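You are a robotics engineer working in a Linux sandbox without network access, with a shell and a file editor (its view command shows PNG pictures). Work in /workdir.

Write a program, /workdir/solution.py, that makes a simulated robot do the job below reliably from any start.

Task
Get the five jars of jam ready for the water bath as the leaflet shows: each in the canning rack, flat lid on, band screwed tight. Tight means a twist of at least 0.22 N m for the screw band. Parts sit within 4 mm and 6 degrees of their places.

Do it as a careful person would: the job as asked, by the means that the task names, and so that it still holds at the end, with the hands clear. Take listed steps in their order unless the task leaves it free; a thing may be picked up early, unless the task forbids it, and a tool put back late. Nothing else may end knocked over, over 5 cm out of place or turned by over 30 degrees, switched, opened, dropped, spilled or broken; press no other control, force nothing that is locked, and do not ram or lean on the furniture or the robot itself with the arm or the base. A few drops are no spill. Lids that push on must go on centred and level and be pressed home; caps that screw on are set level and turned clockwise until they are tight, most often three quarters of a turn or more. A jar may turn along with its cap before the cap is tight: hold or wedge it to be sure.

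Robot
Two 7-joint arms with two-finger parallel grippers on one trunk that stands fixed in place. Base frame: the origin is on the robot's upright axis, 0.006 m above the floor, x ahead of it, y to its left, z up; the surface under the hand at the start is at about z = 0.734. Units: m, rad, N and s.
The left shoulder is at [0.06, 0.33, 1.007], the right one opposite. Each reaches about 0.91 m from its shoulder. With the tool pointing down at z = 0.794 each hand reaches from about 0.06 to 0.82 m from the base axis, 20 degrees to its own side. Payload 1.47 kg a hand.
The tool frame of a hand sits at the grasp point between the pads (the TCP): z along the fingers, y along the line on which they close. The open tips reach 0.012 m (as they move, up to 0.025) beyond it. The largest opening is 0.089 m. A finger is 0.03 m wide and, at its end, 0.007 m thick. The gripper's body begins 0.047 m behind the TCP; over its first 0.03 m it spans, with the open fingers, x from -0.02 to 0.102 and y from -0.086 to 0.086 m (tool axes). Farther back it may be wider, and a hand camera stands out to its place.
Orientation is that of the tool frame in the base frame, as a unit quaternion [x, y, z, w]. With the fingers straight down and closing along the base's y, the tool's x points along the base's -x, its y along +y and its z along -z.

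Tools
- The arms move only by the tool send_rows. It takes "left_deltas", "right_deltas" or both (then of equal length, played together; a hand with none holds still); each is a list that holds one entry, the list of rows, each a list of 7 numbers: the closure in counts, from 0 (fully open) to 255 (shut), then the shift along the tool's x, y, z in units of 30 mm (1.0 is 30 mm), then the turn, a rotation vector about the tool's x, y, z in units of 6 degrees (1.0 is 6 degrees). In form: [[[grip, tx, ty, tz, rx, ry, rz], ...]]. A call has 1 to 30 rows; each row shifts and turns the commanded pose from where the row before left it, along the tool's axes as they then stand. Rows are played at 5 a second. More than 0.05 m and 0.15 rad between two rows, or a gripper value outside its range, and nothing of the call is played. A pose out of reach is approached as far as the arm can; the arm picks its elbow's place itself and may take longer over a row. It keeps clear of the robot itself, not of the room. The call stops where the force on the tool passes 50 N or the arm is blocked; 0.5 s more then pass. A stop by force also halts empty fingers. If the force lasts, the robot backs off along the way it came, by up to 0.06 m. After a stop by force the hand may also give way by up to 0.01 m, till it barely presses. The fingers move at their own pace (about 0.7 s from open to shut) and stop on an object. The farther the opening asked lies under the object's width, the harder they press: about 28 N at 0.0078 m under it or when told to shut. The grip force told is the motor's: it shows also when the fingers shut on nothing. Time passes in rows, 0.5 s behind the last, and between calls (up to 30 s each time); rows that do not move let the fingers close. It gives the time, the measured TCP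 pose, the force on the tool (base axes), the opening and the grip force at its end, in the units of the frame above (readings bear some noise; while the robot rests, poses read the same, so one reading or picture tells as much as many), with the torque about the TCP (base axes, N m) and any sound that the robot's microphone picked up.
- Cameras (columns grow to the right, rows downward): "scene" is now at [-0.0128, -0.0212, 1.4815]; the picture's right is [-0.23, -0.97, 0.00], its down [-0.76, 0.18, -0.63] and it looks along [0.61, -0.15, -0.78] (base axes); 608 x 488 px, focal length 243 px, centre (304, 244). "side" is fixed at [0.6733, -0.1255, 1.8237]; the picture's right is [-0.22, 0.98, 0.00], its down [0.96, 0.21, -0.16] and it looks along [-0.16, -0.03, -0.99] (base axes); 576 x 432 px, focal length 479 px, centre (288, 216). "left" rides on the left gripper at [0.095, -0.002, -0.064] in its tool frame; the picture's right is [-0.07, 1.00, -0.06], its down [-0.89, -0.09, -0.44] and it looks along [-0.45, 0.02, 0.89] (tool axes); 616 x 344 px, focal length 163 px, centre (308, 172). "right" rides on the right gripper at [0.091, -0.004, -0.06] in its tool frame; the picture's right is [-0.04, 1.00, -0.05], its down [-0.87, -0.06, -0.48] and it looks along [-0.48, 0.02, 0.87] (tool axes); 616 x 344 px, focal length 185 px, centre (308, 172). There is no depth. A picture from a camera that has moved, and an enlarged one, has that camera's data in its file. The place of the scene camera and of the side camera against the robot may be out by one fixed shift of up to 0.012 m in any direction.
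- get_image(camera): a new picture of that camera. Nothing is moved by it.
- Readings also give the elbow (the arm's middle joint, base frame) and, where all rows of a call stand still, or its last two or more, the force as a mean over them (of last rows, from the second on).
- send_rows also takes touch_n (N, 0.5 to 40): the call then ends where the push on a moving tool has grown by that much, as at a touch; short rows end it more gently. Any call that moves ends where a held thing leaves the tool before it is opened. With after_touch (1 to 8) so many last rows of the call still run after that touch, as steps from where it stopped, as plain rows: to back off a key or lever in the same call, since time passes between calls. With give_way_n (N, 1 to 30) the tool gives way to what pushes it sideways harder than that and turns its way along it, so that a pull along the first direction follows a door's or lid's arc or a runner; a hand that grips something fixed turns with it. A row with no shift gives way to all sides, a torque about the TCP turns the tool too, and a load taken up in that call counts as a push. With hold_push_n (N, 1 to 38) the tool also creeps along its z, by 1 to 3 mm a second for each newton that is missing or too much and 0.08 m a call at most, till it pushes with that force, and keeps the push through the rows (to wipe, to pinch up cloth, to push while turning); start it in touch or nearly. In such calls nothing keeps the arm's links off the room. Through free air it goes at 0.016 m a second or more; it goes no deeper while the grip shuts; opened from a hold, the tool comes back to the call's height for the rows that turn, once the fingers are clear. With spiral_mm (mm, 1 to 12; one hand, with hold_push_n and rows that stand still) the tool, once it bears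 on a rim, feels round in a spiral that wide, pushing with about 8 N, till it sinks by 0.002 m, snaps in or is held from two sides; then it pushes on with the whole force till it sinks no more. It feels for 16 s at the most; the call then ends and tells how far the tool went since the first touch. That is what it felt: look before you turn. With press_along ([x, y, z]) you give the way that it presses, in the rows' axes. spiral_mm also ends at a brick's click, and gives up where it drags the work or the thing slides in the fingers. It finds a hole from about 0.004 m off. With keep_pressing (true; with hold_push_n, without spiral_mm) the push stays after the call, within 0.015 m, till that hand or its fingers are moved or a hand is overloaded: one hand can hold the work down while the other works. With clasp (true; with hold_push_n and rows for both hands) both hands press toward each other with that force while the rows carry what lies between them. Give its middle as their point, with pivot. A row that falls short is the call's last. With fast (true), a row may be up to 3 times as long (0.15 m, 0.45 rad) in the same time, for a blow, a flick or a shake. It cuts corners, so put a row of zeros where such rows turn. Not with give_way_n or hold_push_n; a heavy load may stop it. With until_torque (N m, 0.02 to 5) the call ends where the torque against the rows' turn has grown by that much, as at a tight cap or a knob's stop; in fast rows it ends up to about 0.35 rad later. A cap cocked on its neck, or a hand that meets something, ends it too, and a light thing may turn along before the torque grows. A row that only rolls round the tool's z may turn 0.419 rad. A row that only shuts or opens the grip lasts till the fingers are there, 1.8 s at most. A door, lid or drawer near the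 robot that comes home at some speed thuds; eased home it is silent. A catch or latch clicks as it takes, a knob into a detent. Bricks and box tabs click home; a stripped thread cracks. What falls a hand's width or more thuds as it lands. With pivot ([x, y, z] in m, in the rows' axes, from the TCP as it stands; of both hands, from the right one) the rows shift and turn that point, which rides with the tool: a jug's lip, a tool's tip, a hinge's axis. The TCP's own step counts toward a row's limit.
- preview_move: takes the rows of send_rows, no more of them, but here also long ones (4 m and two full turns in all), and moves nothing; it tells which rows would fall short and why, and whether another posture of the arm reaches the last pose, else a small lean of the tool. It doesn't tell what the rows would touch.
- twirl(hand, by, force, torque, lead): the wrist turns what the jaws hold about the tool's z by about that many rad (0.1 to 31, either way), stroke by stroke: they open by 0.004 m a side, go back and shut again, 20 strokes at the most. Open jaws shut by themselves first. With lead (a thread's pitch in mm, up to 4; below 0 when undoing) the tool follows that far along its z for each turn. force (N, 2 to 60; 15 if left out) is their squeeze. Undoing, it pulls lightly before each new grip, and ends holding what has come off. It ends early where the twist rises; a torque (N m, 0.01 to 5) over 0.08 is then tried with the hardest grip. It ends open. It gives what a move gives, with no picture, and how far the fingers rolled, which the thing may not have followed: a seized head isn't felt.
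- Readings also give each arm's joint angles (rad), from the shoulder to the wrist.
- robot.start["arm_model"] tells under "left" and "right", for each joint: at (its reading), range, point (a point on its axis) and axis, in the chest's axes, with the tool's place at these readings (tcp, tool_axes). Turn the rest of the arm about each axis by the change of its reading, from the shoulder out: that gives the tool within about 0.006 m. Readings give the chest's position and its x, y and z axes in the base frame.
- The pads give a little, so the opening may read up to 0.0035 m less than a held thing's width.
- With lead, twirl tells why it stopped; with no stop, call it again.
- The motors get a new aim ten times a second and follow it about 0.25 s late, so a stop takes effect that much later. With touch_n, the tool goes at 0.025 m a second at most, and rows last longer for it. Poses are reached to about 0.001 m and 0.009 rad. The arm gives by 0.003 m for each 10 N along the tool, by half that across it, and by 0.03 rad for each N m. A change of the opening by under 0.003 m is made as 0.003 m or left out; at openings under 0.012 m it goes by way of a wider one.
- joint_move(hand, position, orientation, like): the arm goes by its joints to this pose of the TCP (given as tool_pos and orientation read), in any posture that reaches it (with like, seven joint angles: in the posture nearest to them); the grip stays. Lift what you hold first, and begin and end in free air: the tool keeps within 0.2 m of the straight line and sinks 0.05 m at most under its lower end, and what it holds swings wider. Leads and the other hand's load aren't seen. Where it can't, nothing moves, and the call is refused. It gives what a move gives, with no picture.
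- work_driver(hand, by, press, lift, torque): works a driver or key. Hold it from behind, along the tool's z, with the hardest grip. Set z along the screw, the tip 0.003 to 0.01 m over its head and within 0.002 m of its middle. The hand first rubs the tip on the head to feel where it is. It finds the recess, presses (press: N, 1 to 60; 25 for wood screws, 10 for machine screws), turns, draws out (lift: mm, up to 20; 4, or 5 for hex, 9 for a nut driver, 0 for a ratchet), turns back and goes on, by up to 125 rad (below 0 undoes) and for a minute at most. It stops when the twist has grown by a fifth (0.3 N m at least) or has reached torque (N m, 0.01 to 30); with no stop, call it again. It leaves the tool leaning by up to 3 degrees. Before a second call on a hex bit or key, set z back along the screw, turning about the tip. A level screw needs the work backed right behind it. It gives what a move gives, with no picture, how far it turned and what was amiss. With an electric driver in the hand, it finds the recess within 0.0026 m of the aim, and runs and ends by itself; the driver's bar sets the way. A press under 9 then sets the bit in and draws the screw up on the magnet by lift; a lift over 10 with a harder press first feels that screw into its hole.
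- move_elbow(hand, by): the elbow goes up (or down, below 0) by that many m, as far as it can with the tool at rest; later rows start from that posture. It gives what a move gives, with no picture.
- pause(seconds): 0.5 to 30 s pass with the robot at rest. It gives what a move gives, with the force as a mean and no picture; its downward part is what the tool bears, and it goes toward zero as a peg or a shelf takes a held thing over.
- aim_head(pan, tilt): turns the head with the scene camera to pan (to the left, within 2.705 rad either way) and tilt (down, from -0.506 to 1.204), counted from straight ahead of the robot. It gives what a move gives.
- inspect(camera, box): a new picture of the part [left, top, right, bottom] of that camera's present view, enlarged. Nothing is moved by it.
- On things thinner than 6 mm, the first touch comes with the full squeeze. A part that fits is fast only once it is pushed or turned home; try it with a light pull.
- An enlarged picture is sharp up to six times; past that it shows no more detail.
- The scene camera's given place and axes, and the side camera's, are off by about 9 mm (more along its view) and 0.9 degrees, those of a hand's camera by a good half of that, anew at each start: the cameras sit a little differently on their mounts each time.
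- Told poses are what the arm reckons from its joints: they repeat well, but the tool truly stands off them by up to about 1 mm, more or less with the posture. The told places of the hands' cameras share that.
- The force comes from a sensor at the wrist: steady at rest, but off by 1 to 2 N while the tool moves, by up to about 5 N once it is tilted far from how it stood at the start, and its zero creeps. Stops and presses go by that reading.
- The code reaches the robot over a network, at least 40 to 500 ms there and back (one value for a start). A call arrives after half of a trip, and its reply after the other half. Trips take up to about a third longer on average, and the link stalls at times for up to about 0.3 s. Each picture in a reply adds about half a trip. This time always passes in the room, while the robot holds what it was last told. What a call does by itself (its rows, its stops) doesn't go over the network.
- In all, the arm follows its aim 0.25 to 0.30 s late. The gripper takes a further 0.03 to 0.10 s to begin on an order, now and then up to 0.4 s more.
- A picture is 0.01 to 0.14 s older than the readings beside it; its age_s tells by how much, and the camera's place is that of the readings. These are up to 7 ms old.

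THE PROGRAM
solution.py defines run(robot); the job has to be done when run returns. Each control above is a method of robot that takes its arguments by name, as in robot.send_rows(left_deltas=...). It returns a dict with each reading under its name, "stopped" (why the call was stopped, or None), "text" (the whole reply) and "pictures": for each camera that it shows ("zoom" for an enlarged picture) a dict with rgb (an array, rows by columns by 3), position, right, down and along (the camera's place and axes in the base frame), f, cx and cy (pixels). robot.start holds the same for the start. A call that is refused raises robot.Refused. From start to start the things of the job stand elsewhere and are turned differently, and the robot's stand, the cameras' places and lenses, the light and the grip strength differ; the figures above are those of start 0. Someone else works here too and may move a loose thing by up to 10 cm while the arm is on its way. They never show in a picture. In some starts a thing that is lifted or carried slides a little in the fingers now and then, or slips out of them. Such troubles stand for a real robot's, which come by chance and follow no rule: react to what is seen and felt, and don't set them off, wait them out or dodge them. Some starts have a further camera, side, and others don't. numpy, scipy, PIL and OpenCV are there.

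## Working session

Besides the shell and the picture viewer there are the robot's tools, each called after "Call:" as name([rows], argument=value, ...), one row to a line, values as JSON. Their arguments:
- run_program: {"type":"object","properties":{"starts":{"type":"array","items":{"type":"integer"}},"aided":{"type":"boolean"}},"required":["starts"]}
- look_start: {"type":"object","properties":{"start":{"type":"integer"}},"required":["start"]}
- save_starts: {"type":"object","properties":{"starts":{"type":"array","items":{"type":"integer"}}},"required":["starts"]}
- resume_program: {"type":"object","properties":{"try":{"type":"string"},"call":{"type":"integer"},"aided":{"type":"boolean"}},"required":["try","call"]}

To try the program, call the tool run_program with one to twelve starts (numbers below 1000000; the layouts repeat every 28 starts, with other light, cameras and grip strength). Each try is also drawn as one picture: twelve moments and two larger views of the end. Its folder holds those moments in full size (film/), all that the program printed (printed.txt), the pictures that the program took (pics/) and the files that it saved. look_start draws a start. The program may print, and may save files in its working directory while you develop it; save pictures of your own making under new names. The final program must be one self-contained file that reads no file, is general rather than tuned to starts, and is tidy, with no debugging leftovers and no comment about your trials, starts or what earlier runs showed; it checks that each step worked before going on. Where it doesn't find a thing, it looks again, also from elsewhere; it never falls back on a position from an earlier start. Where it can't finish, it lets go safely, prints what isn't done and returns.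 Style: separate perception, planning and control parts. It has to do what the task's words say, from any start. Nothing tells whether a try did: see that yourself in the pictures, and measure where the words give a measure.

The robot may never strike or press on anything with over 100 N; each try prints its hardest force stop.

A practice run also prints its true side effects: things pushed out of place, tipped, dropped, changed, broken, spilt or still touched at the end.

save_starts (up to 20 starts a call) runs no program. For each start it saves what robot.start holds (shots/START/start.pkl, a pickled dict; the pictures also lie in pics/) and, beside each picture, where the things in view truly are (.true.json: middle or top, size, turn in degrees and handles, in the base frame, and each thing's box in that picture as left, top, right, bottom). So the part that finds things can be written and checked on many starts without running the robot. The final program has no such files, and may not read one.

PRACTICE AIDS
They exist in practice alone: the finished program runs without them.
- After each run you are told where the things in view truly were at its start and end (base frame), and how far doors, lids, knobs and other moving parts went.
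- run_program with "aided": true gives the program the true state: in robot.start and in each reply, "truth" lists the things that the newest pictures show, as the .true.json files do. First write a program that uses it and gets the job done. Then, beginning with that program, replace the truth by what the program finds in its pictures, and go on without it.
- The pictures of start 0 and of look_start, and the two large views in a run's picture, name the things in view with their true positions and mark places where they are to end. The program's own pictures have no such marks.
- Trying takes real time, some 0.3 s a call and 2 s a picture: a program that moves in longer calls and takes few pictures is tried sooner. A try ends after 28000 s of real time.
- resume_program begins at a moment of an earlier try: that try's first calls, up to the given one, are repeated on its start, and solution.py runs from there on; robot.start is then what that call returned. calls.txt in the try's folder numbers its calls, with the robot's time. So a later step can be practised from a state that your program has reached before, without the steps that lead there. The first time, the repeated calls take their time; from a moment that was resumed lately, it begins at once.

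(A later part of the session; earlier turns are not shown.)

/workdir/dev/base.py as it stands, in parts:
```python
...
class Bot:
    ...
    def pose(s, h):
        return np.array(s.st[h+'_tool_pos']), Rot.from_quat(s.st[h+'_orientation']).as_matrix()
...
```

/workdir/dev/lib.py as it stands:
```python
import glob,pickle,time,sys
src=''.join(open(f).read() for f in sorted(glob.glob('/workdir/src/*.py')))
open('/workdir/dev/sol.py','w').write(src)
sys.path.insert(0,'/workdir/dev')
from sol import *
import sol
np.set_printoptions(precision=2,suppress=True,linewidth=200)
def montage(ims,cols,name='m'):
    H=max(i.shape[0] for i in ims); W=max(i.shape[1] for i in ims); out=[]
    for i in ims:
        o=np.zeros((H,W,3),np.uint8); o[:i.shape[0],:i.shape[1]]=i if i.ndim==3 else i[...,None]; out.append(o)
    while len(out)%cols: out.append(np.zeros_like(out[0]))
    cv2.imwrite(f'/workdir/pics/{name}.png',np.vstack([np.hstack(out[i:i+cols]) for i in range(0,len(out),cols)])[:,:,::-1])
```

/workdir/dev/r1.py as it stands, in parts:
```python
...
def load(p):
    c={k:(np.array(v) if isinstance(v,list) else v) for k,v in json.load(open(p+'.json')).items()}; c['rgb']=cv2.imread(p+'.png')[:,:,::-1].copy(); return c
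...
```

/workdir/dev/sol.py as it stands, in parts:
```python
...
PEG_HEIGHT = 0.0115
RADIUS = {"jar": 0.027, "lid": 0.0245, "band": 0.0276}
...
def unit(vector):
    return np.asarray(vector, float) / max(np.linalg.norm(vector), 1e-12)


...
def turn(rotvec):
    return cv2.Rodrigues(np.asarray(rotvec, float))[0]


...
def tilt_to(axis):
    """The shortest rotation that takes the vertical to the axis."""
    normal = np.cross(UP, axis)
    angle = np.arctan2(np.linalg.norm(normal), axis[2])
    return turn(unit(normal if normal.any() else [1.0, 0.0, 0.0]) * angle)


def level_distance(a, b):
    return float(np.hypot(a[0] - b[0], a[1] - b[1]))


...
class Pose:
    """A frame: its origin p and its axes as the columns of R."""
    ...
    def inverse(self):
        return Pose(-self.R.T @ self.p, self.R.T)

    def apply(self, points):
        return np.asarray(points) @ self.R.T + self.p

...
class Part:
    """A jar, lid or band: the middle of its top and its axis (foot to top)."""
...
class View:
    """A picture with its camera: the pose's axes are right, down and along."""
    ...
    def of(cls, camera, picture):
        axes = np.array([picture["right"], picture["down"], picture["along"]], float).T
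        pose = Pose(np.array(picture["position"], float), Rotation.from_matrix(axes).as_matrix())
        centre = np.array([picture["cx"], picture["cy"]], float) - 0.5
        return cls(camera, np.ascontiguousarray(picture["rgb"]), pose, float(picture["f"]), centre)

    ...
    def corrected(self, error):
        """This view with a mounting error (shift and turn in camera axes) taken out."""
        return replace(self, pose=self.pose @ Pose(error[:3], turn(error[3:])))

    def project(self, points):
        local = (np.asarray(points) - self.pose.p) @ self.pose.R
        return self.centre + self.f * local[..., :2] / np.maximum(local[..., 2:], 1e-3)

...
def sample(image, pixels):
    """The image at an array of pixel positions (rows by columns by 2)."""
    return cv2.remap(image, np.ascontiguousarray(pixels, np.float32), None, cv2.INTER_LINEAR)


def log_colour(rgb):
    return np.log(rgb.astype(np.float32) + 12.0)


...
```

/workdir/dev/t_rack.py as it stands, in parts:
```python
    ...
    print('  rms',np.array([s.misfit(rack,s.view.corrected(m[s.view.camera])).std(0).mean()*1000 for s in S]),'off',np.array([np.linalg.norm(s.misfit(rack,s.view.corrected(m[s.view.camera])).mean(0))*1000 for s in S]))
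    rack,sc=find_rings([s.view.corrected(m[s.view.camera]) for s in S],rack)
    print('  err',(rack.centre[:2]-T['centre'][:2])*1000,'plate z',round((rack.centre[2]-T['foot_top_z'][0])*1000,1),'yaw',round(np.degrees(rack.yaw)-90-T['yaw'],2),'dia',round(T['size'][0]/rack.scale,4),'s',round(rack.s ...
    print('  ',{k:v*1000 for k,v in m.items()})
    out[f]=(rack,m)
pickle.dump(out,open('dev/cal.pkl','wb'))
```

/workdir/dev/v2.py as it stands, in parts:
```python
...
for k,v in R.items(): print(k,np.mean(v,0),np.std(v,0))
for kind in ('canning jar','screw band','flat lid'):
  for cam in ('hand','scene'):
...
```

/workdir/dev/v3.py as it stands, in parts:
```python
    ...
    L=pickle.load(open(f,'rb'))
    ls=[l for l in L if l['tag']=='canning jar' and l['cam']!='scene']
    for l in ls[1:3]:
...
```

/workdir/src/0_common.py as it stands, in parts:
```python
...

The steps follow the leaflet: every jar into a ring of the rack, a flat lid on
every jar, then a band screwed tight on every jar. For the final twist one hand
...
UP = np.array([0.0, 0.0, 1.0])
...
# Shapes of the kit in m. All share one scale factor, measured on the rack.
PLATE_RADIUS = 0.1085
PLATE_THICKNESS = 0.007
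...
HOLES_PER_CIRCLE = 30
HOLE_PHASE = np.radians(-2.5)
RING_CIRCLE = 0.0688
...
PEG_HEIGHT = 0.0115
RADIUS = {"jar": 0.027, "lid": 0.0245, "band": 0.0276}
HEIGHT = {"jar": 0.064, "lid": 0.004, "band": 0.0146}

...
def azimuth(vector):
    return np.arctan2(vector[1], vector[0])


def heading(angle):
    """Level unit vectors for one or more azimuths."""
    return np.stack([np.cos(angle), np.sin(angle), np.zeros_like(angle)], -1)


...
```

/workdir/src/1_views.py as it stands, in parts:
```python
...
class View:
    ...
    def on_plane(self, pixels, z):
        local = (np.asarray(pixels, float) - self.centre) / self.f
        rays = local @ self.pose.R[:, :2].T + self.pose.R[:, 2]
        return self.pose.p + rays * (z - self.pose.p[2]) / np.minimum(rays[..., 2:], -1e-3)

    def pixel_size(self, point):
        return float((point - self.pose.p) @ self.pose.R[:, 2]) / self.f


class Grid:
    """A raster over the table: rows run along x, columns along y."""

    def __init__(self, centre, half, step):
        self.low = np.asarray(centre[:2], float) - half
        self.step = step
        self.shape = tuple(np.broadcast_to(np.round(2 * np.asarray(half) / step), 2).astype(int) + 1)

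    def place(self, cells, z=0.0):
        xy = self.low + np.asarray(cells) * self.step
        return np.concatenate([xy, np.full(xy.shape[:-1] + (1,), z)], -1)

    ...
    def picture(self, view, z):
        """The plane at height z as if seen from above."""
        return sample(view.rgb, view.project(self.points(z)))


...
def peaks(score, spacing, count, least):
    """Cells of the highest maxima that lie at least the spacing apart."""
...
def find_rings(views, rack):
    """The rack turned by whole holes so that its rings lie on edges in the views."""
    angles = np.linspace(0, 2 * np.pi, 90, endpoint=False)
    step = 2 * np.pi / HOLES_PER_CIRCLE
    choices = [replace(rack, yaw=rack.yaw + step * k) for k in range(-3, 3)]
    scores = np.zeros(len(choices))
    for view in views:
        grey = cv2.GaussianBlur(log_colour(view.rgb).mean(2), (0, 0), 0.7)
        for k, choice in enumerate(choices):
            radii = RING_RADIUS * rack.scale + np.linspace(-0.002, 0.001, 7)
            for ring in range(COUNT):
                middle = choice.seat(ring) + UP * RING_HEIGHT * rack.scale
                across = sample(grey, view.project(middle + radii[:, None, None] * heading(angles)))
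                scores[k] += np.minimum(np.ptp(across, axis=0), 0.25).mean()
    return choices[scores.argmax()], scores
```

View /workdir/pics/m.png

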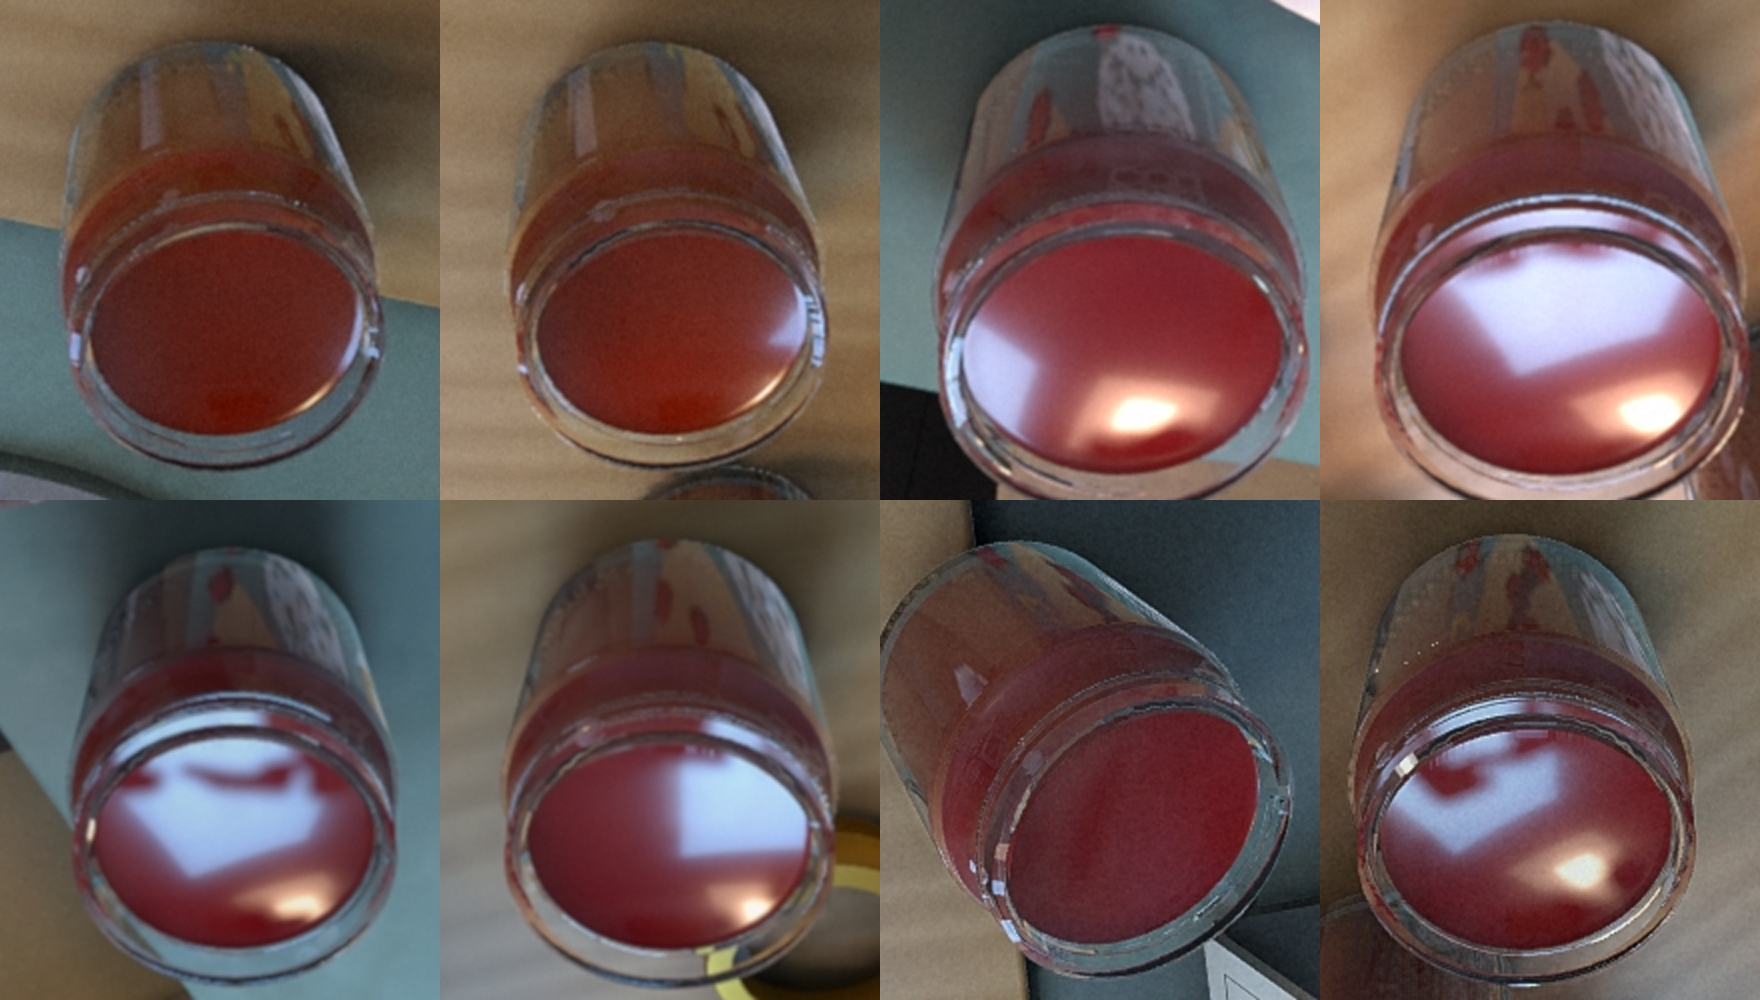

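View /workdir/pics/m2.png

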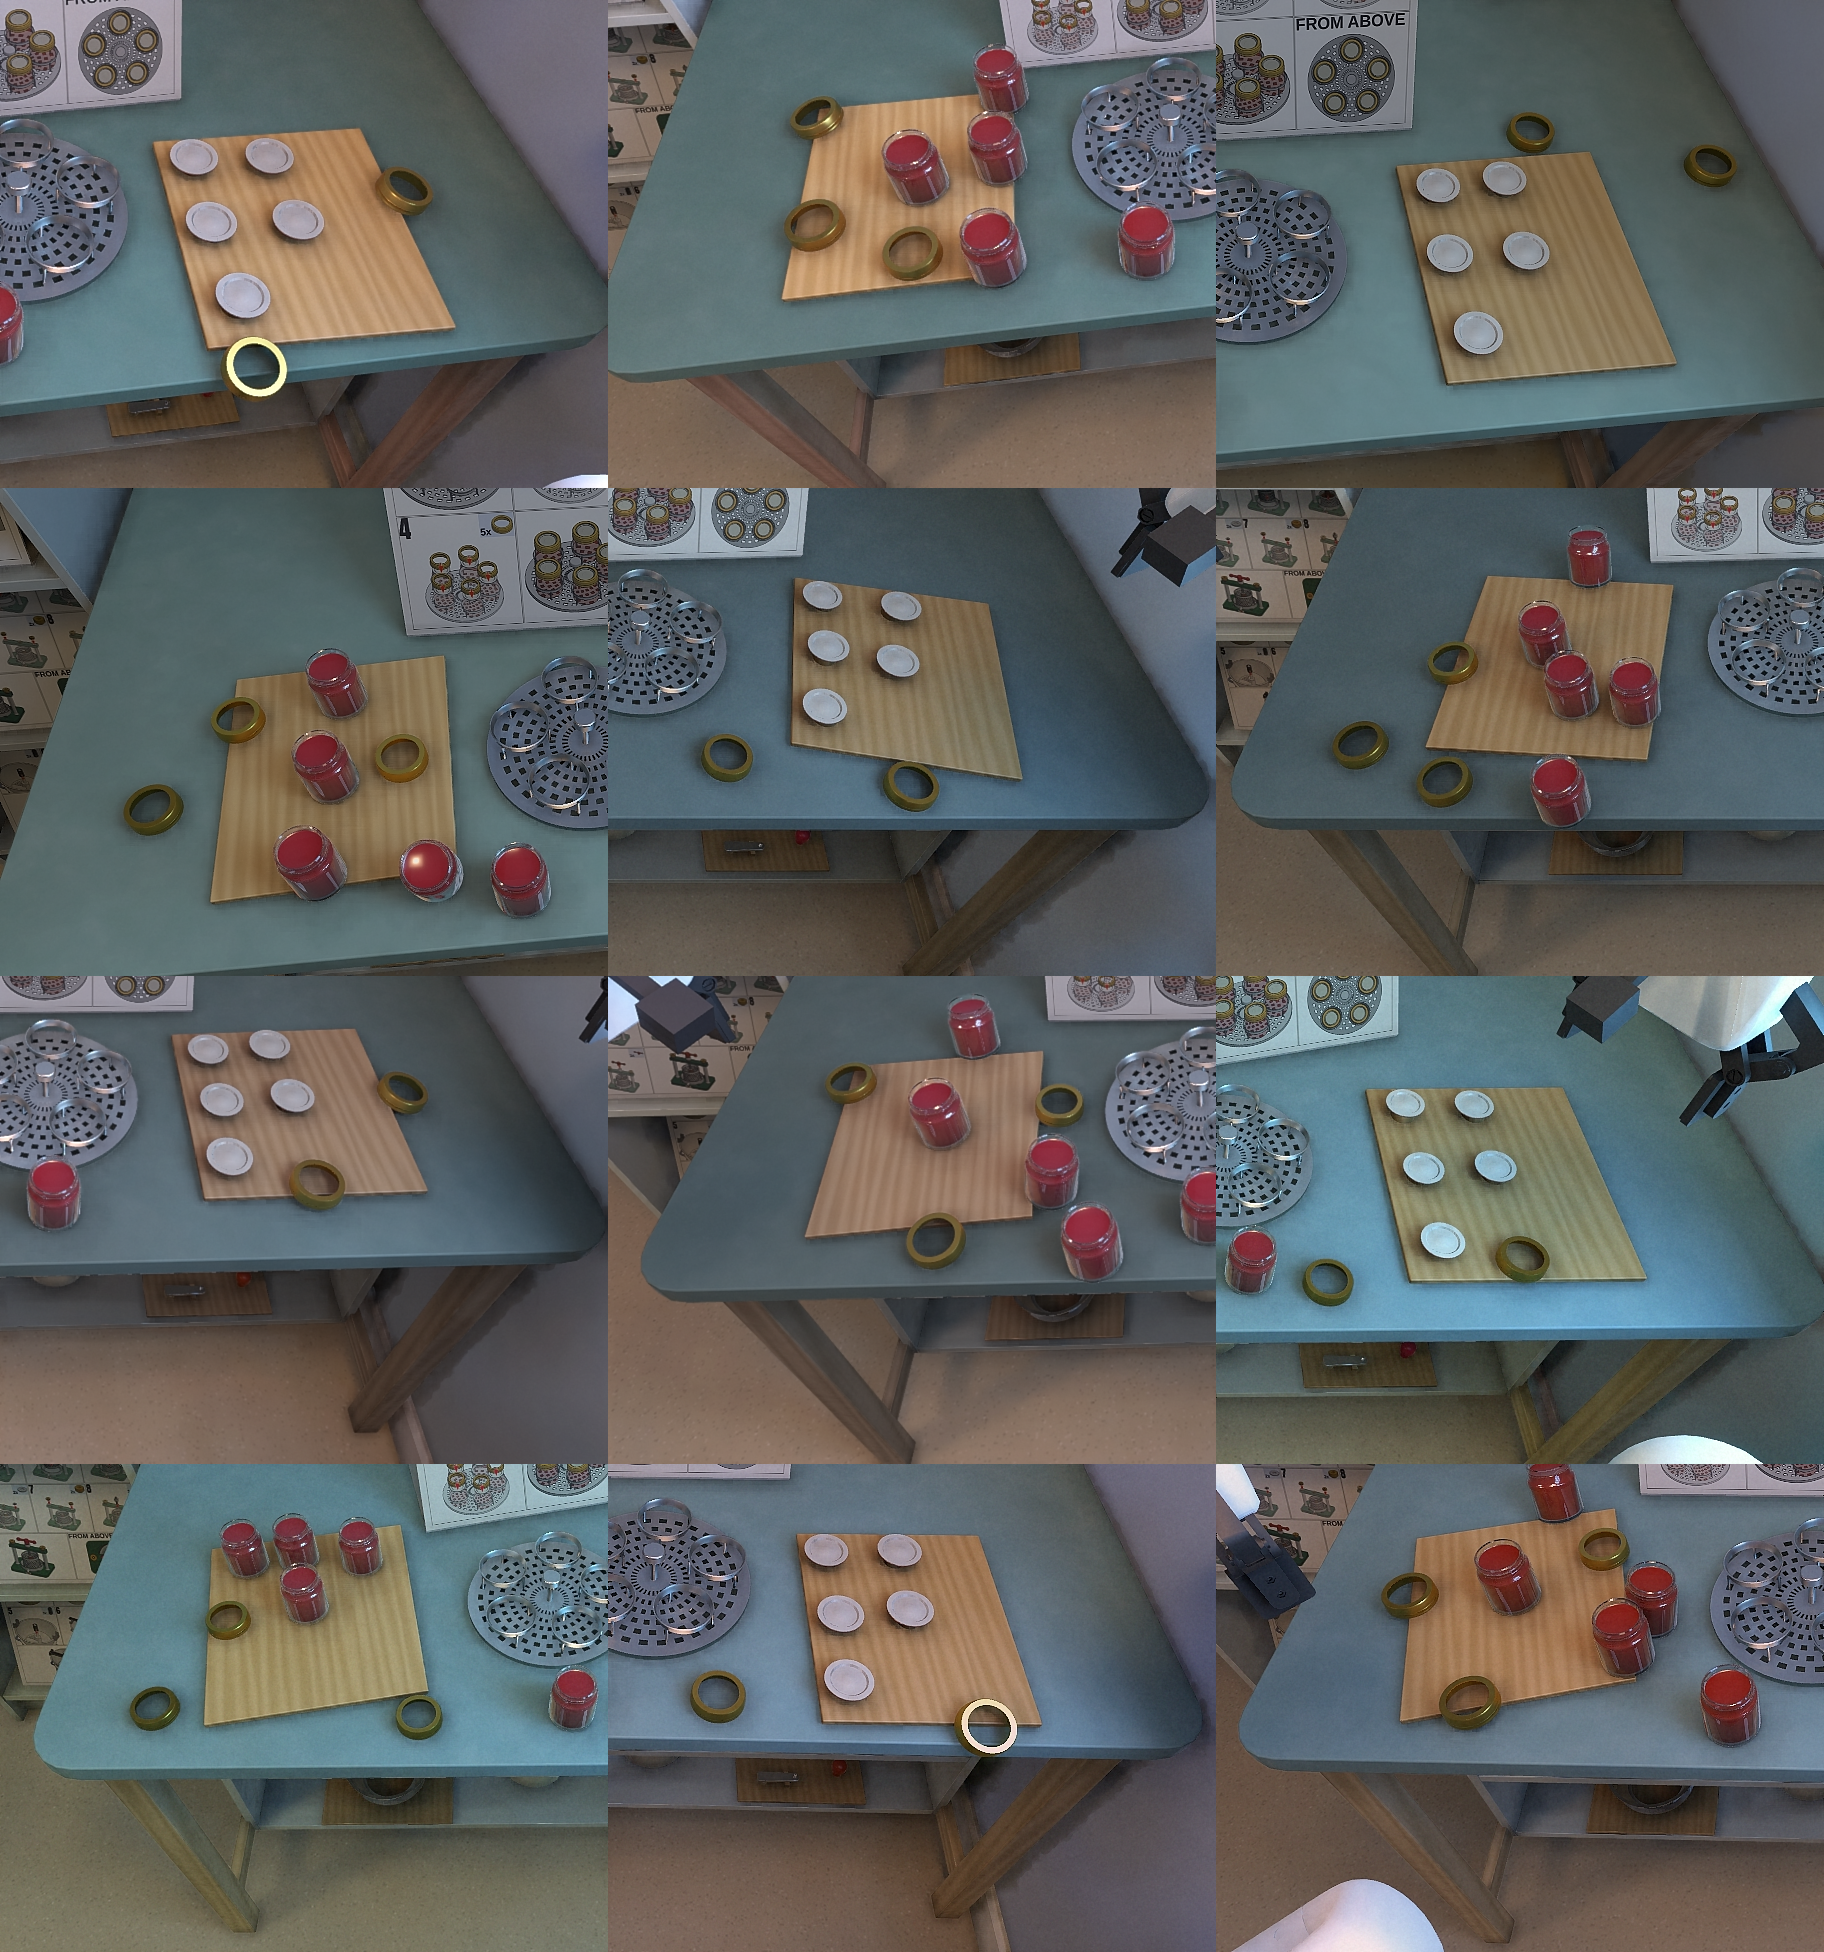

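```bash
cd /workdir && python - <<'E'
import re
s=open('src/0_common.py').read()
s=s.replace('HOLE_PHASE = np.radians(-2.5)','HOLE_PHASE = np.radians(-3.0)').replace('PLATE_RADIUS = 0.1085','PLATE_RADIUS = 0.1095')
s=s.replace('RADIUS = {"jar": 0.027, "lid": 0.0245, "band": 0.0276}','RADIUS = {"jar": 0.0273, "lid": 0.0247, "band": 0.0278}').replace('HEIGHT = {"jar": 0.064, "lid": 0.004, "band": 0.0146}','HEIGHT = {"jar": 0.0645, "lid": 0.0039, "band": 0.0147}')
open('src/0_common.py','w').write(s)
E
python dev/t_rack.py | grep err; cat > dev/t_map.py <<'E'
from lib import *
cal=pickle.load(open('dev/cal.pkl','rb'))
names={'canning jar':'jar','screw band':'band','flat lid':'lid'}
rs=np.arange(0.012,0.034,0.0002); ds=np.arange(-0.006,0.07,0.0002)
def field(v,sig):
    c=cv2.GaussianBlur(log_colour(v.rgb),(0,0),sig)
    gx=cv2.Sobel(c,-1,1,0)/8*sig*2.5; gy=cv2.Sobel(c,-1,0,1)/8*sig*2.5
    xx,yy,xy=(gx*gx).sum(2),(gy*gy).sum(2),(gx*gy).sum(2)
    return np.dstack([xx-yy,2*xy])/(xx+yy+0.25**2)[...,None]
acc={}
for f,(rack,m) in cal.items():
    L=pickle.load(open(f,'rb'))
    for l in L:
        if l['tag'] not in names or l['cam']=='scene': continue
        v=View.of(l['cam'],l['pic']).corrected(m[l['cam']])
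        ts=[t for t in l['truth'] if t['name']==l['tag']]
        t=min(ts,key=lambda t:np.linalg.norm(v.project(t['centre'])-v.size/2))
        if t['tilt']: continue
        k=names[l['tag']]; top=np.array(t['centre'])+UP*HEIGHT[k]*rack.scale/2
        T=[t for t in L[0]['truth'] if 'rack' in t['name']][0]
        top[2]+=rack.table-T['foot_top_z'][0]
        F=field(v,0.9)
        a0=azimuth(v.pose.p-top)
        for nm,angs in dict(near=np.linspace(-.7,.7,9),side=np.r_[np.linspace(1.1,2.0,6),-np.linspace(1.1,2.0,6)],far=np.pi+np.linspace(-.7,.7,9),all=np.linspace(0,6.28,32)).items():
            S=0
            for a in angs:
                P=top+rack.scale*(rs[None,:,None]*heading(a0+a)-ds[:,None,None]*UP)
                u=v.project(P); d=v.project(P+1e-4*heading(a0+a+np.pi/2))-u; th=2*np.arctan2(d[...,1],d[...,0])
                s=sample(F,u); S=S-(s[...,0]*np.cos(th)+s[...,1]*np.sin(th))/len(angs)
            acc.setdefault((k,nm),[]).append(S)
ims=[]
for (k,nm),S in sorted(acc.items()):
    im=cv2.resize(cv2.applyColorMap(np.clip(np.mean(S,0)*330,0,255).astype(np.uint8),cv2.COLORMAP_JET)[:,:,::-1],None,fx=1.4,fy=2.4).copy()
    for r in (15,20,25,30): x=int((r-12)/0.2*1.4); cv2.line(im,(x,0),(x,999),(128,128,128),1)
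    for d in range(0,70,5): y=int((d+6)/0.2*2.4); cv2.line(im,(0,y),(999,y),(128,128,128),1); cv2.putText(im,str(d),(0,y),0,.35,(255,255,255))
    cv2.putText(im,k+' '+nm,(0,14),0,.5,(255,255,255)); ims.append(im)
montage(ims,12)
E
python dev/t_map.py
```

```text
  err [0.77 0.19] plate z 6.0 yaw 0.08 dia 0.2187 s 1.001 [5.32 6.01 6.37 9.46 6.31 5.95] t 6.9
  err [ 0.72 -0.6 ] plate z 7.9 yaw 0.07 dia 0.2185 s 1.103 [ 6.01  6.43 10.07  6.44  6.12  5.35] t 7.6
  err [ 0.38 -0.  ] plate z 7.0 yaw -0.12 dia 0.219 s 0.996 [ 6.49  5.61  6.36  6.95 10.91  6.99] t 7.3
  err [-1.06  0.27] plate z 8.5 yaw -0.21 dia 0.2207 s 0.983 [ 6.58  7.06 10.54  6.91  6.47  5.87] t 7.6
  err [-0.04 -0.45] plate z 7.1 yaw -0.3 dia 0.2194 s 1.066 [ 5.75  6.39  6.84 10.37  6.86  6.48] t 7.8
  err [-0.79 -0.24] plate z 5.5 yaw 0.06 dia 0.2186 s 0.952 [6.72 9.86 6.71 6.35 5.61 6.36] t 7.2
  err [-0.05 -0.03] plate z 8.2 yaw -0.01 dia 0.22 s 1.095 [5.39 5.84 9.17 5.83 5.44 4.84] t 7.3
```

View /workdir/pics/m.png

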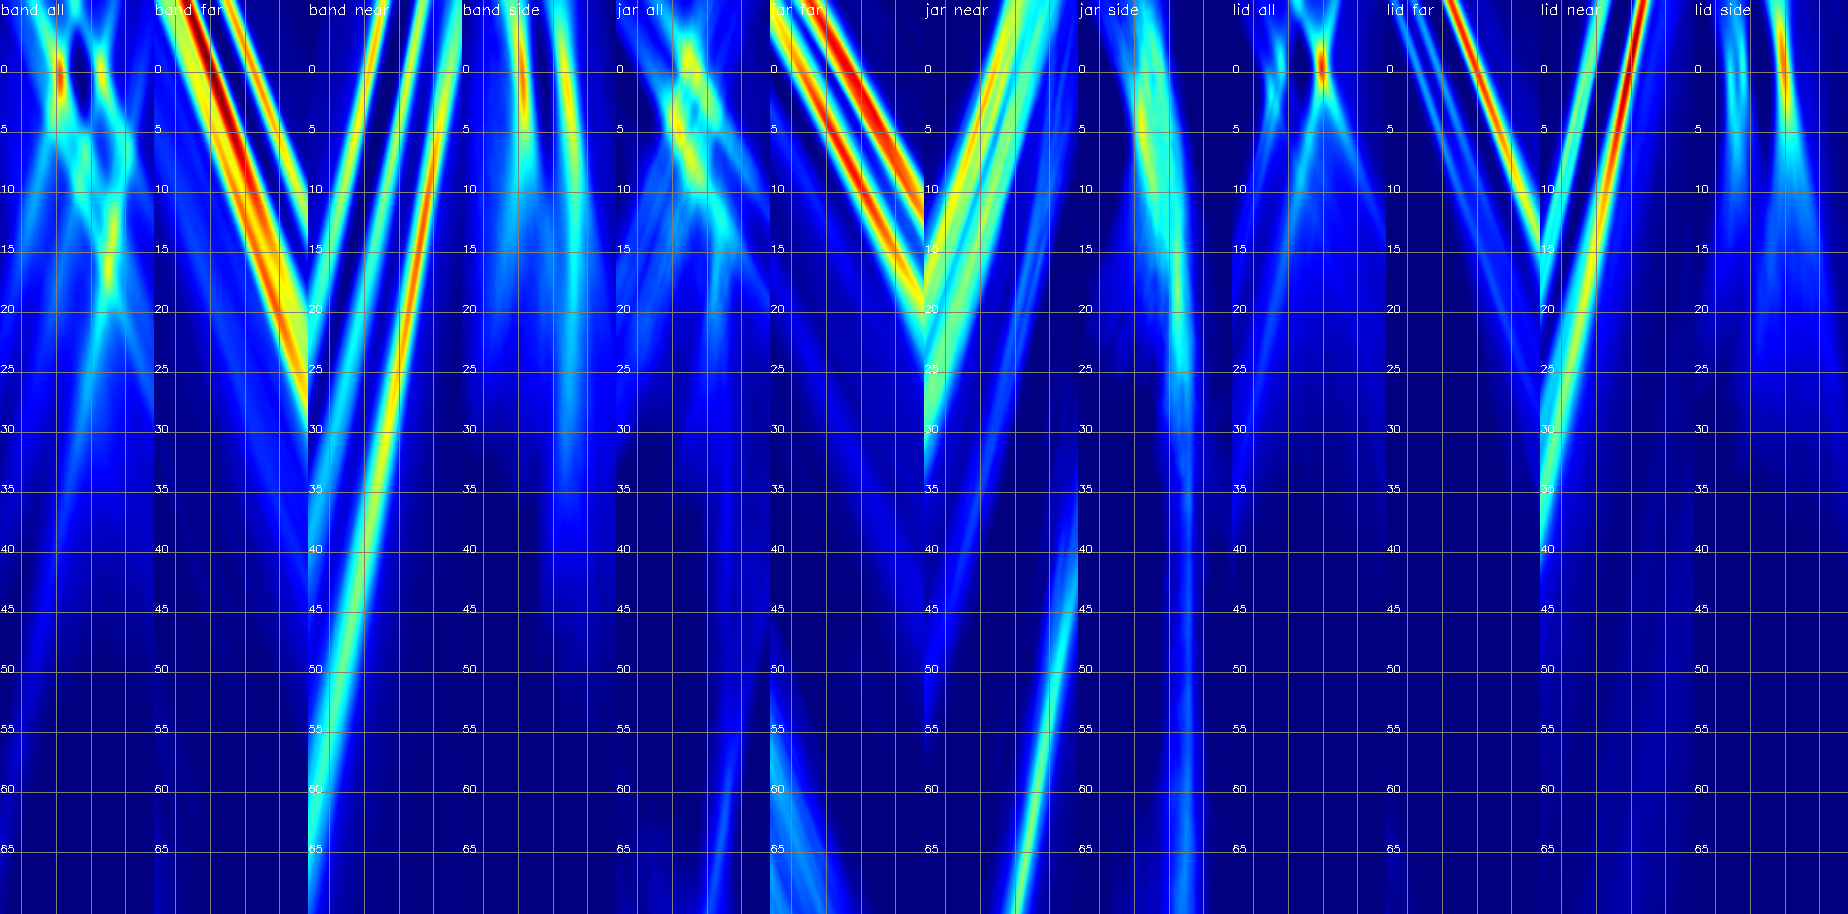

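```bash
cd /workdir && sed -i 's/    return choices\[scores.argmax()\], scores/    return choices[scores.argmax()]/' src/1_views.py && sed -i 's/rack,sc=find_rings/sc=0; rack=find_rings/' dev/t_rack.py && cat > src/2_parts.py <<'E'


# =============================================================================
# Perception: jars, lids and bands, by fitting their outlines to edges
# =============================================================================

# Circles that show as edges: radius, depth under the top, and the span of the
# visible arc in half turns from the side that faces the camera.
CIRCLES = {
    "jar": [(0.0214, 0.0, 0.0, 1.0), (0.0235, 0.0, 0.0, 1.0),
            (0.0225, 0.007, 0.6, 1.0), (0.027, 0.0625, 0.0, 0.35)],
    "lid": [(0.0247, 0.0, 0.0, 1.0), (0.0187, 0.0, 0.0, 1.0)],
    "band": [(0.0205, 0.0, 0.0, 1.0), (0.0265, 0.0, 0.0, 1.0), (0.0278, 0.0145, 0.0, 0.35)],
}
JAR_WALL = np.linspace(0.022, 0.058, 10)
LEAST_SCORE = {"jar": 0.25, "lid": 0.25, "band": 0.25}


def edge_field(rgb):
    """Edges as vectors of their doubled direction, up to 1 long for strong ones."""
    colour = cv2.GaussianBlur(log_colour(rgb), (0, 0), 0.7)
    colour = 2.0 * colour - colour.mean(2, keepdims=True)
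    gx, gy = cv2.Sobel(colour, -1, 1, 0, scale=0.3), cv2.Sobel(colour, -1, 0, 1, scale=0.3)
    xx, yy, xy = (gx * gx).sum(2), (gy * gy).sum(2), (gx * gy).sum(2)
    return np.dstack([xx - yy, 2 * xy]) / (xx + yy + 0.07)[..., None]


def doubled(normals):
    x, y = normals[..., 0], normals[..., 1]
    return np.stack([x * x - y * y, 2 * x * y], -1)


def outline(part, view):
    """Points on the part's visible edges, their pixels and the edges' normals there."""
    frame = Pose(part.top, tilt_to(part.axis))
    eye = frame.inverse().apply(view.pose.p)
    steps = np.linspace(-1, 1, 48, endpoint=False) + 1 / 48
    points, tangents = [], []
    for radius, depth, start, end in CIRCLES[part.kind]:
        angles = azimuth(eye) + np.pi * steps[(abs(steps) > start) & (abs(steps) < end)]
        points.append(radius * heading(angles) - depth * UP)
        tangents.append(heading(angles + np.pi / 2))
    if part.kind == "jar" and np.hypot(*eye[:2]) > 1.5 * part.radius:
        for way in (-1, 1):
            angle = azimuth(eye) + way * np.arccos(part.radius / np.hypot(*eye[:2]))
            points.append(RADIUS["jar"] * heading(angle) - JAR_WALL[:, None] * UP)
            tangents.append(np.tile(UP, (len(JAR_WALL), 1)))
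    points = frame.apply(part.scale * np.vstack(points))
    pixels = view.project(points)
    along = view.project(points + 1e-4 * np.vstack(tangents) @ frame.R.T) - pixels
    normals = along[:, ::-1] * [1, -1] / np.maximum(np.linalg.norm(along, axis=1, keepdims=True), 1e-9)
    return points, pixels, normals


class Patch:
    """The edges round a part, resampled as a camera aimed at it would see them."""

    def __init__(self, view, part, step, reach=0.008):
        self.step = max(step, view.pixel_size(part.middle))
        self.view = view.aimed(part.middle, np.hypot(part.radius, part.height / 2) * 1.15 + reach, self.step)
        self.edges = edge_field(self.view.rgb)

    def slide(self, part):
        """The part shifted across the view to where its outline fits best."""
        _, pixels, normals = outline(part, self.view)
        cells = np.round(pixels).astype(int)
        corner = cells.min(0)
        template = np.zeros((*(np.ptp(cells, axis=0)[::-1] + 1), 2), np.float32)
        if template.shape[0] > len(self.edges) or template.shape[1] > len(self.edges):
            return replace(part, score=0.0)
        template[tuple((cells - corner).T[::-1])] = doubled(normals) / len(cells)
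        soft = cv2.GaussianBlur(self.edges, (0, 0), 0.7)
        _, score, _, place = cv2.minMaxLoc(cv2.matchTemplate(soft, template, cv2.TM_CCORR))
        top = self.view.on_plane(self.view.project(part.top) + place - corner, part.top[2])
        return replace(part, top=top, score=score)

    def profiles(self, pixels, normals, offsets):
        across = sample(self.edges, pixels[:, None] + offsets[:, None] * normals[:, None])
        return np.einsum("ikc,ic->ik", across, doubled(normals))

    def score(self, part):
        _, pixels, normals = outline(part, self.view)
        return float(self.profiles(pixels, normals, np.zeros(1)).mean())

    def pulls(self, part, width):
        """Weighted linear equations that draw the outline to the nearest edges."""
        points, pixels, normals = outline(part, self.view)
        offsets = np.linspace(-2.5, 2.5, 21) * width
        window = np.exp(-0.5 * (offsets / width) ** 2)
        votes = np.maximum(self.profiles(pixels, normals, offsets), 0) ** 2 * window / window.sum()
        mass = votes.sum(1)
        planes = np.c_[normals, -((pixels - self.view.centre) * normals).sum(1) / self.view.f]
        planes = planes @ self.view.pose.R.T
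        sizes = (points - self.view.pose.p) @ self.view.pose.R[:, 2] / self.view.f
        rows = np.c_[planes, np.cross(points - part.top, planes), sizes * (votes @ offsets) / (mass + 1e-6)]
        weights = np.sqrt(mass / (mass + 0.08) * 30 / len(points)) / self.step
        return rows * weights[:, None]


def refine(patches, part, guess, height_spread, tilt_spread):
    """Settle the part on the edges, held loosely to the guess's height and axis."""
    for width in np.repeat([2.5, 1.7, 1.2], 5):
        height = np.r_[UP, 0, 0, 0, guess.top[2] - part.top[2]] / height_spread
        tilt = np.c_[np.zeros((3, 3)), np.eye(3), np.cross(part.axis, guess.axis)] / tilt_spread
        damping = np.c_[np.eye(3), np.zeros((3, 4))] / 0.01
        rows = np.vstack([patch.pulls(part, width) for patch in patches] + [height, tilt, damping])
        change = np.linalg.lstsq(rows[:, :6], rows[:, 6], rcond=None)[0]
        part = replace(part, top=part.top + change[:3], axis=turn(change[3:]) @ part.axis)
    return replace(part, score=np.mean([patch.score(part) for patch in patches]))


def fit_part(view, guess, reach=0.012, height_spread=0.005, tilt_spread=0.2):
    """The best fit within reach of the guess, trying heights and tilts as the spreads allow."""
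    coarse = Patch(view, guess, 0.0008, reach)
    lifts = [0.0] + [way * 0.005 for way in (-1, 1) if height_spread > 0.002 and view.camera != "scene"]
    axes = [guess.axis] + [turn(tilt_to(guess.axis) @ heading(2 * np.pi * k / count) * tilt) @ guess.axis
                           for tilt, count in ((0.11, 6), (0.22, 10), (0.33, 14)) if tilt < 2 * tilt_spread
                           for k in range(count)]
    tries = [coarse.slide(replace(guess, top=guess.top + UP * lift, axis=axis)) for lift in lifts for axis in axes]
    tries = tries[:1] + sorted(tries[1:], key=lambda part: -part.score)[:4]
    fine = Patch(view, guess, 0.0004, reach + 0.005)
    return max((refine([fine], part, guess, height_spread, tilt_spread) for part in tries),
               key=lambda part: part.score)


def kind_by_colour(view, part):
    """What the colours of the top's middle and of its margin suggest, or None."""
    frame = Pose(part.top, tilt_to(part.axis))
    radii = np.array([0.005, 0.010, 0.015, 0.019, 0.023]) * part.scale
    points = frame.apply(radii[:, None, None] * heading(np.linspace(0, 2 * np.pi, 24, endpoint=False)))
    colours = sample(view.rgb, view.project(points)) + 4.0
    middle, margin = np.median(colours[:3], (0, 1)), np.median(colours[-1], 0)
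    if (colours[:4, :, 0] > 1.9 * colours[:4, :, 1]).mean() > 0.2:
        return "jar"
    if np.abs(np.log(middle / margin)).max() < 0.25 and margin[2] > 0.85 * margin[1] > 0.65 * margin[0]:
        return "lid"
    if margin[2] < 0.7 * margin[1] or margin[0] > 215:
        return "band"
    return None


def is_seen(view, part):
    return part.score > LEAST_SCORE[part.kind] and kind_by_colour(view, part) == part.kind


def round_places(view, centre, half, z, radius):
    """Places in the plane at height z that have a round edge of about that radius."""
    grid = Grid(centre, half, 0.0013)
    edges = edge_field(grid.picture(view, z))
    steps = np.arange(-26, 27) * grid.step
    offsets = np.dstack(np.meshgrid(steps, steps))
    distance = np.linalg.norm(offsets, axis=2, keepdims=True) + 1e-9
    ring = np.exp(-0.5 * ((distance - radius) / 0.003) ** 2)
    kernel = (doubled(offsets / distance) * ring / ring.sum()).astype(np.float32)
    roundness = sum(cv2.filter2D(edges[..., c], -1, kernel[..., c]) for c in (0, 1))
    return [grid.place(cell, z) for cell in peaks(roundness, 0.025 / grid.step, 40, 0.08)]


def find_parts(view, like, half, allowed, height_spread=0.005):
    """All parts like the given one within half a square's side of it, best first."""
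    found = []
    for place in round_places(view, like.top, half, like.top[2], 0.023 * like.scale):
        guess = replace(like, top=place, axis=UP)
        fresh = all(level_distance(place, part.top) > 0.03 for part in found)
        if fresh and allowed(place) and kind_by_colour(view, guess) in (like.kind, None):
            part = fit_part(view, guess, 0.008, height_spread)
            if is_seen(view, part) and all(level_distance(part.top, other.top) > 0.03 for other in found):
                found.append(part)
    return sorted(found, key=lambda part: -part.score)
E
python - <<'E'
s=open('/workdir/src/1_views.py').read()
s=s.replace('''        return float((point - self.pose.p) @ self.pose.R[:, 2]) / self.f
''','''        return float((point - self.pose.p) @ self.pose.R[:, 2]) / self.f

    def aimed(self, point, half, step):
        """The same view turned to the point and cut to a square, one step a pixel there."""
        local = self.pose.inverse().apply(point)
        middle = int(half / step)
        aimed = View(self.camera, self.rgb, Pose(self.pose.p, self.pose.R @ tilt_to(unit(local))),
                     np.linalg.norm(local) / step, np.array([middle, middle], float))
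        steps = np.arange(-middle, middle + 1) / aimed.f
        rays = np.dstack([*np.meshgrid(steps, steps), np.ones((len(steps),) * 2)])
        blur = np.clip(0.4 * step / max(self.pixel_size(point), 1e-6), 0.3, 3.0)
        rgb = sample(cv2.GaussianBlur(self.rgb, (0, 0), blur), self.project(aimed.pose.apply(rays)))
        return replace(aimed, rgb=rgb)
''')
open('/workdir/src/1_views.py','w').write(s)
E
cat >> dev/lib.py <<'E'
NAMES={'canning jar':'jar','screw band':'band','flat lid':'lid'}
def draw(v,part,txt='',px=220):
    a=v.aimed(part.middle,0.05,0.1/px); im=a.rgb.copy()
    for u in outline(part,a)[1]: cv2.circle(im,tuple(int(x) for x in np.round(u*8)),6,(0,255,0),-1,cv2.LINE_AA,3)
    cv2.putText(im,'%s %.2f T%.0f'%(txt,part.score,np.degrees(part.tilt)),(2,12),0,.4,(255,255,0))
    return im
E
cat > dev/t_fit.py <<'E'
from lib import *
cal=pickle.load(open('dev/cal.pkl','rb')); np.random.seed(0)
E={};ims={};fits=[]
for f,(rack,m) in cal.items():
    L=pickle.load(open(f,'rb'))
    T=[t for t in L[0]['truth'] if 'rack' in t['name']][0]; dz=rack.table-T['foot_top_z'][0]
    for i,l in enumerate(L):
        if l['tag'] not in NAMES or l['cam']=='scene': continue
        v=View.of(l['cam'],l['pic']).corrected(m[l['cam']])
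        t=min([t for t in l['truth'] if t['name']==l['tag']],key=lambda t:np.linalg.norm(v.project(t['centre'])-v.size/2))
        k=NAMES[l['tag']]; z=rack.table+(0.004 if k!='lid' else 0.008+PEG_HEIGHT*rack.scale)+HEIGHT[k]*rack.scale
        g=Part(k,np.r_[t['centre'][:2]+np.random.uniform(-.006,.006,2),z],UP,rack.scale)
        t0=time.time(); p=fit_part(v,g); dt=time.time()-t0
        e=np.r_[(p.middle-t['centre']-UP*dz)*1000,np.degrees(p.tilt)-t['tilt'],p.score,dt]
        E.setdefault(k,[]).append(e); ims.setdefault(k,[]).append(draw(v,p,str(t['tilt']))); fits.append((v,p))
        if abs(e[:3]).max()>2.5 or abs(e[3])>3 or not is_seen(v,p): print(f,i,k,t['tilt'],e,kind_by_colour(v,p))
for k,e in E.items(): print(k,len(e),'mean',np.mean(e,0),'sd',np.std(e,0),'minscore',np.min(e,0)[4]); montage(ims[k][:32],8,k)
pickle.dump(fits,open('dev/fits.pkl','wb'))
E
python dev/t_fit.py
```

```text
runs/012_start0/log.pkl 9 jar 10 [ 2.5  -3.02 -2.68 -4.71  0.52  0.25] jar
runs/012_start0/log.pkl 22 lid 0 [-0.39  0.33  2.58  0.81  0.61  0.18] lid
runs/012_start9/log.pkl 13 jar 0 [ 1.19 -0.11 -6.34  2.39  0.5   0.24] jar
jar 35 mean [ 0.23 -0.04  0.77  0.1   0.65  0.26] sd [0.96 0.83 1.46 0.97 0.06 0.03] minscore 0.4984641453323414
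band 35 mean [ 0.17 -0.1  -0.21  0.4   0.85  0.18] sd [0.63 0.54 0.39 0.43 0.07 0.01] minscore 0.7073335157416629
lid 14 mean [ 0.21 -0.33  1.56  0.42  0.61  0.16] sd [0.46 0.58 0.49 0.3  0.01 0.01] minscore 0.5910686357973346
```

View /workdir/pics/jar.png

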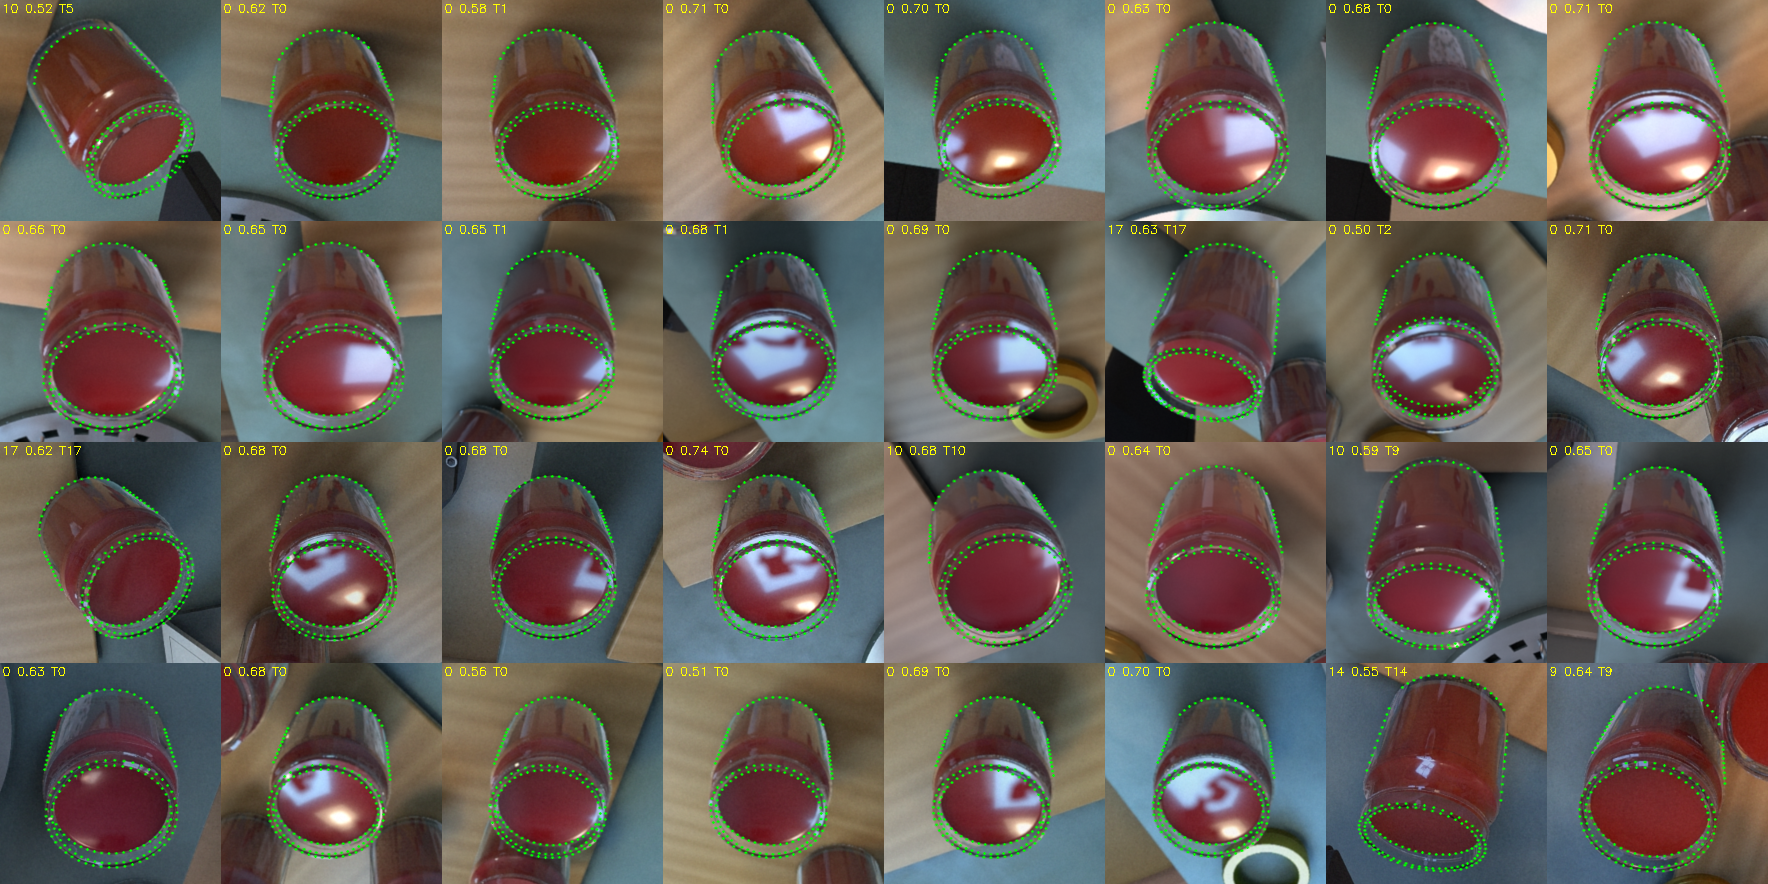

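```bash
cd /workdir && cat > dev/t_res.py <<'E'
from lib import *
import matplotlib; matplotlib.use('Agg'); import matplotlib.pyplot as plt
E
python dev/t_res.py; cat > dev/t_res.py <<'E'
from lib import *
fits=pickle.load(open('dev/fits.pkl','rb'))
acc={}
for v,p in fits:
    P=Patch(v,p,0.0003); _,px,n=outline(p,P.view)
    pr=P.profiles(px,n,np.linspace(-4,4,81)*0.001/P.step)
    acc.setdefault((p.kind,len(px)),[]).append(pr)
ims=[]
for k,a in acc.items():
    im=cv2.resize(cv2.applyColorMap(np.clip(np.mean(a,0)*270,0,255).astype(np.uint8),cv2.COLORMAP_JET)[:,:,::-1],None,fx=5,fy=5,interpolation=cv2.INTER_NEAREST).copy()
    for x in range(0,81,10): cv2.line(im,(x*5+2,0),(x*5+2,999),(255,255,255) if x==40 else (128,128,128),1)
    cv2.putText(im,str(k),(0,14),0,.5,(255,255,255)); ims.append(im)
montage(ims,4)
v,p=fits[0]; pts,px,n=outline(p,v); print(((px-v.project(p.top))*n).sum(1)[:3])
E
python dev/t_res.py
```

```text
[-47.53 -48.24 -49.35]Traceback (most recent call last):
  File "/workdir/dev/t_res.py", line 2, in <module>
    import matplotlib; matplotlib.use('Agg'); import matplotlib.pyplot as plt
    ^^^^^^^^^^^^^^^^^
ModuleNotFoundError: No module named 'matplotlib'
```

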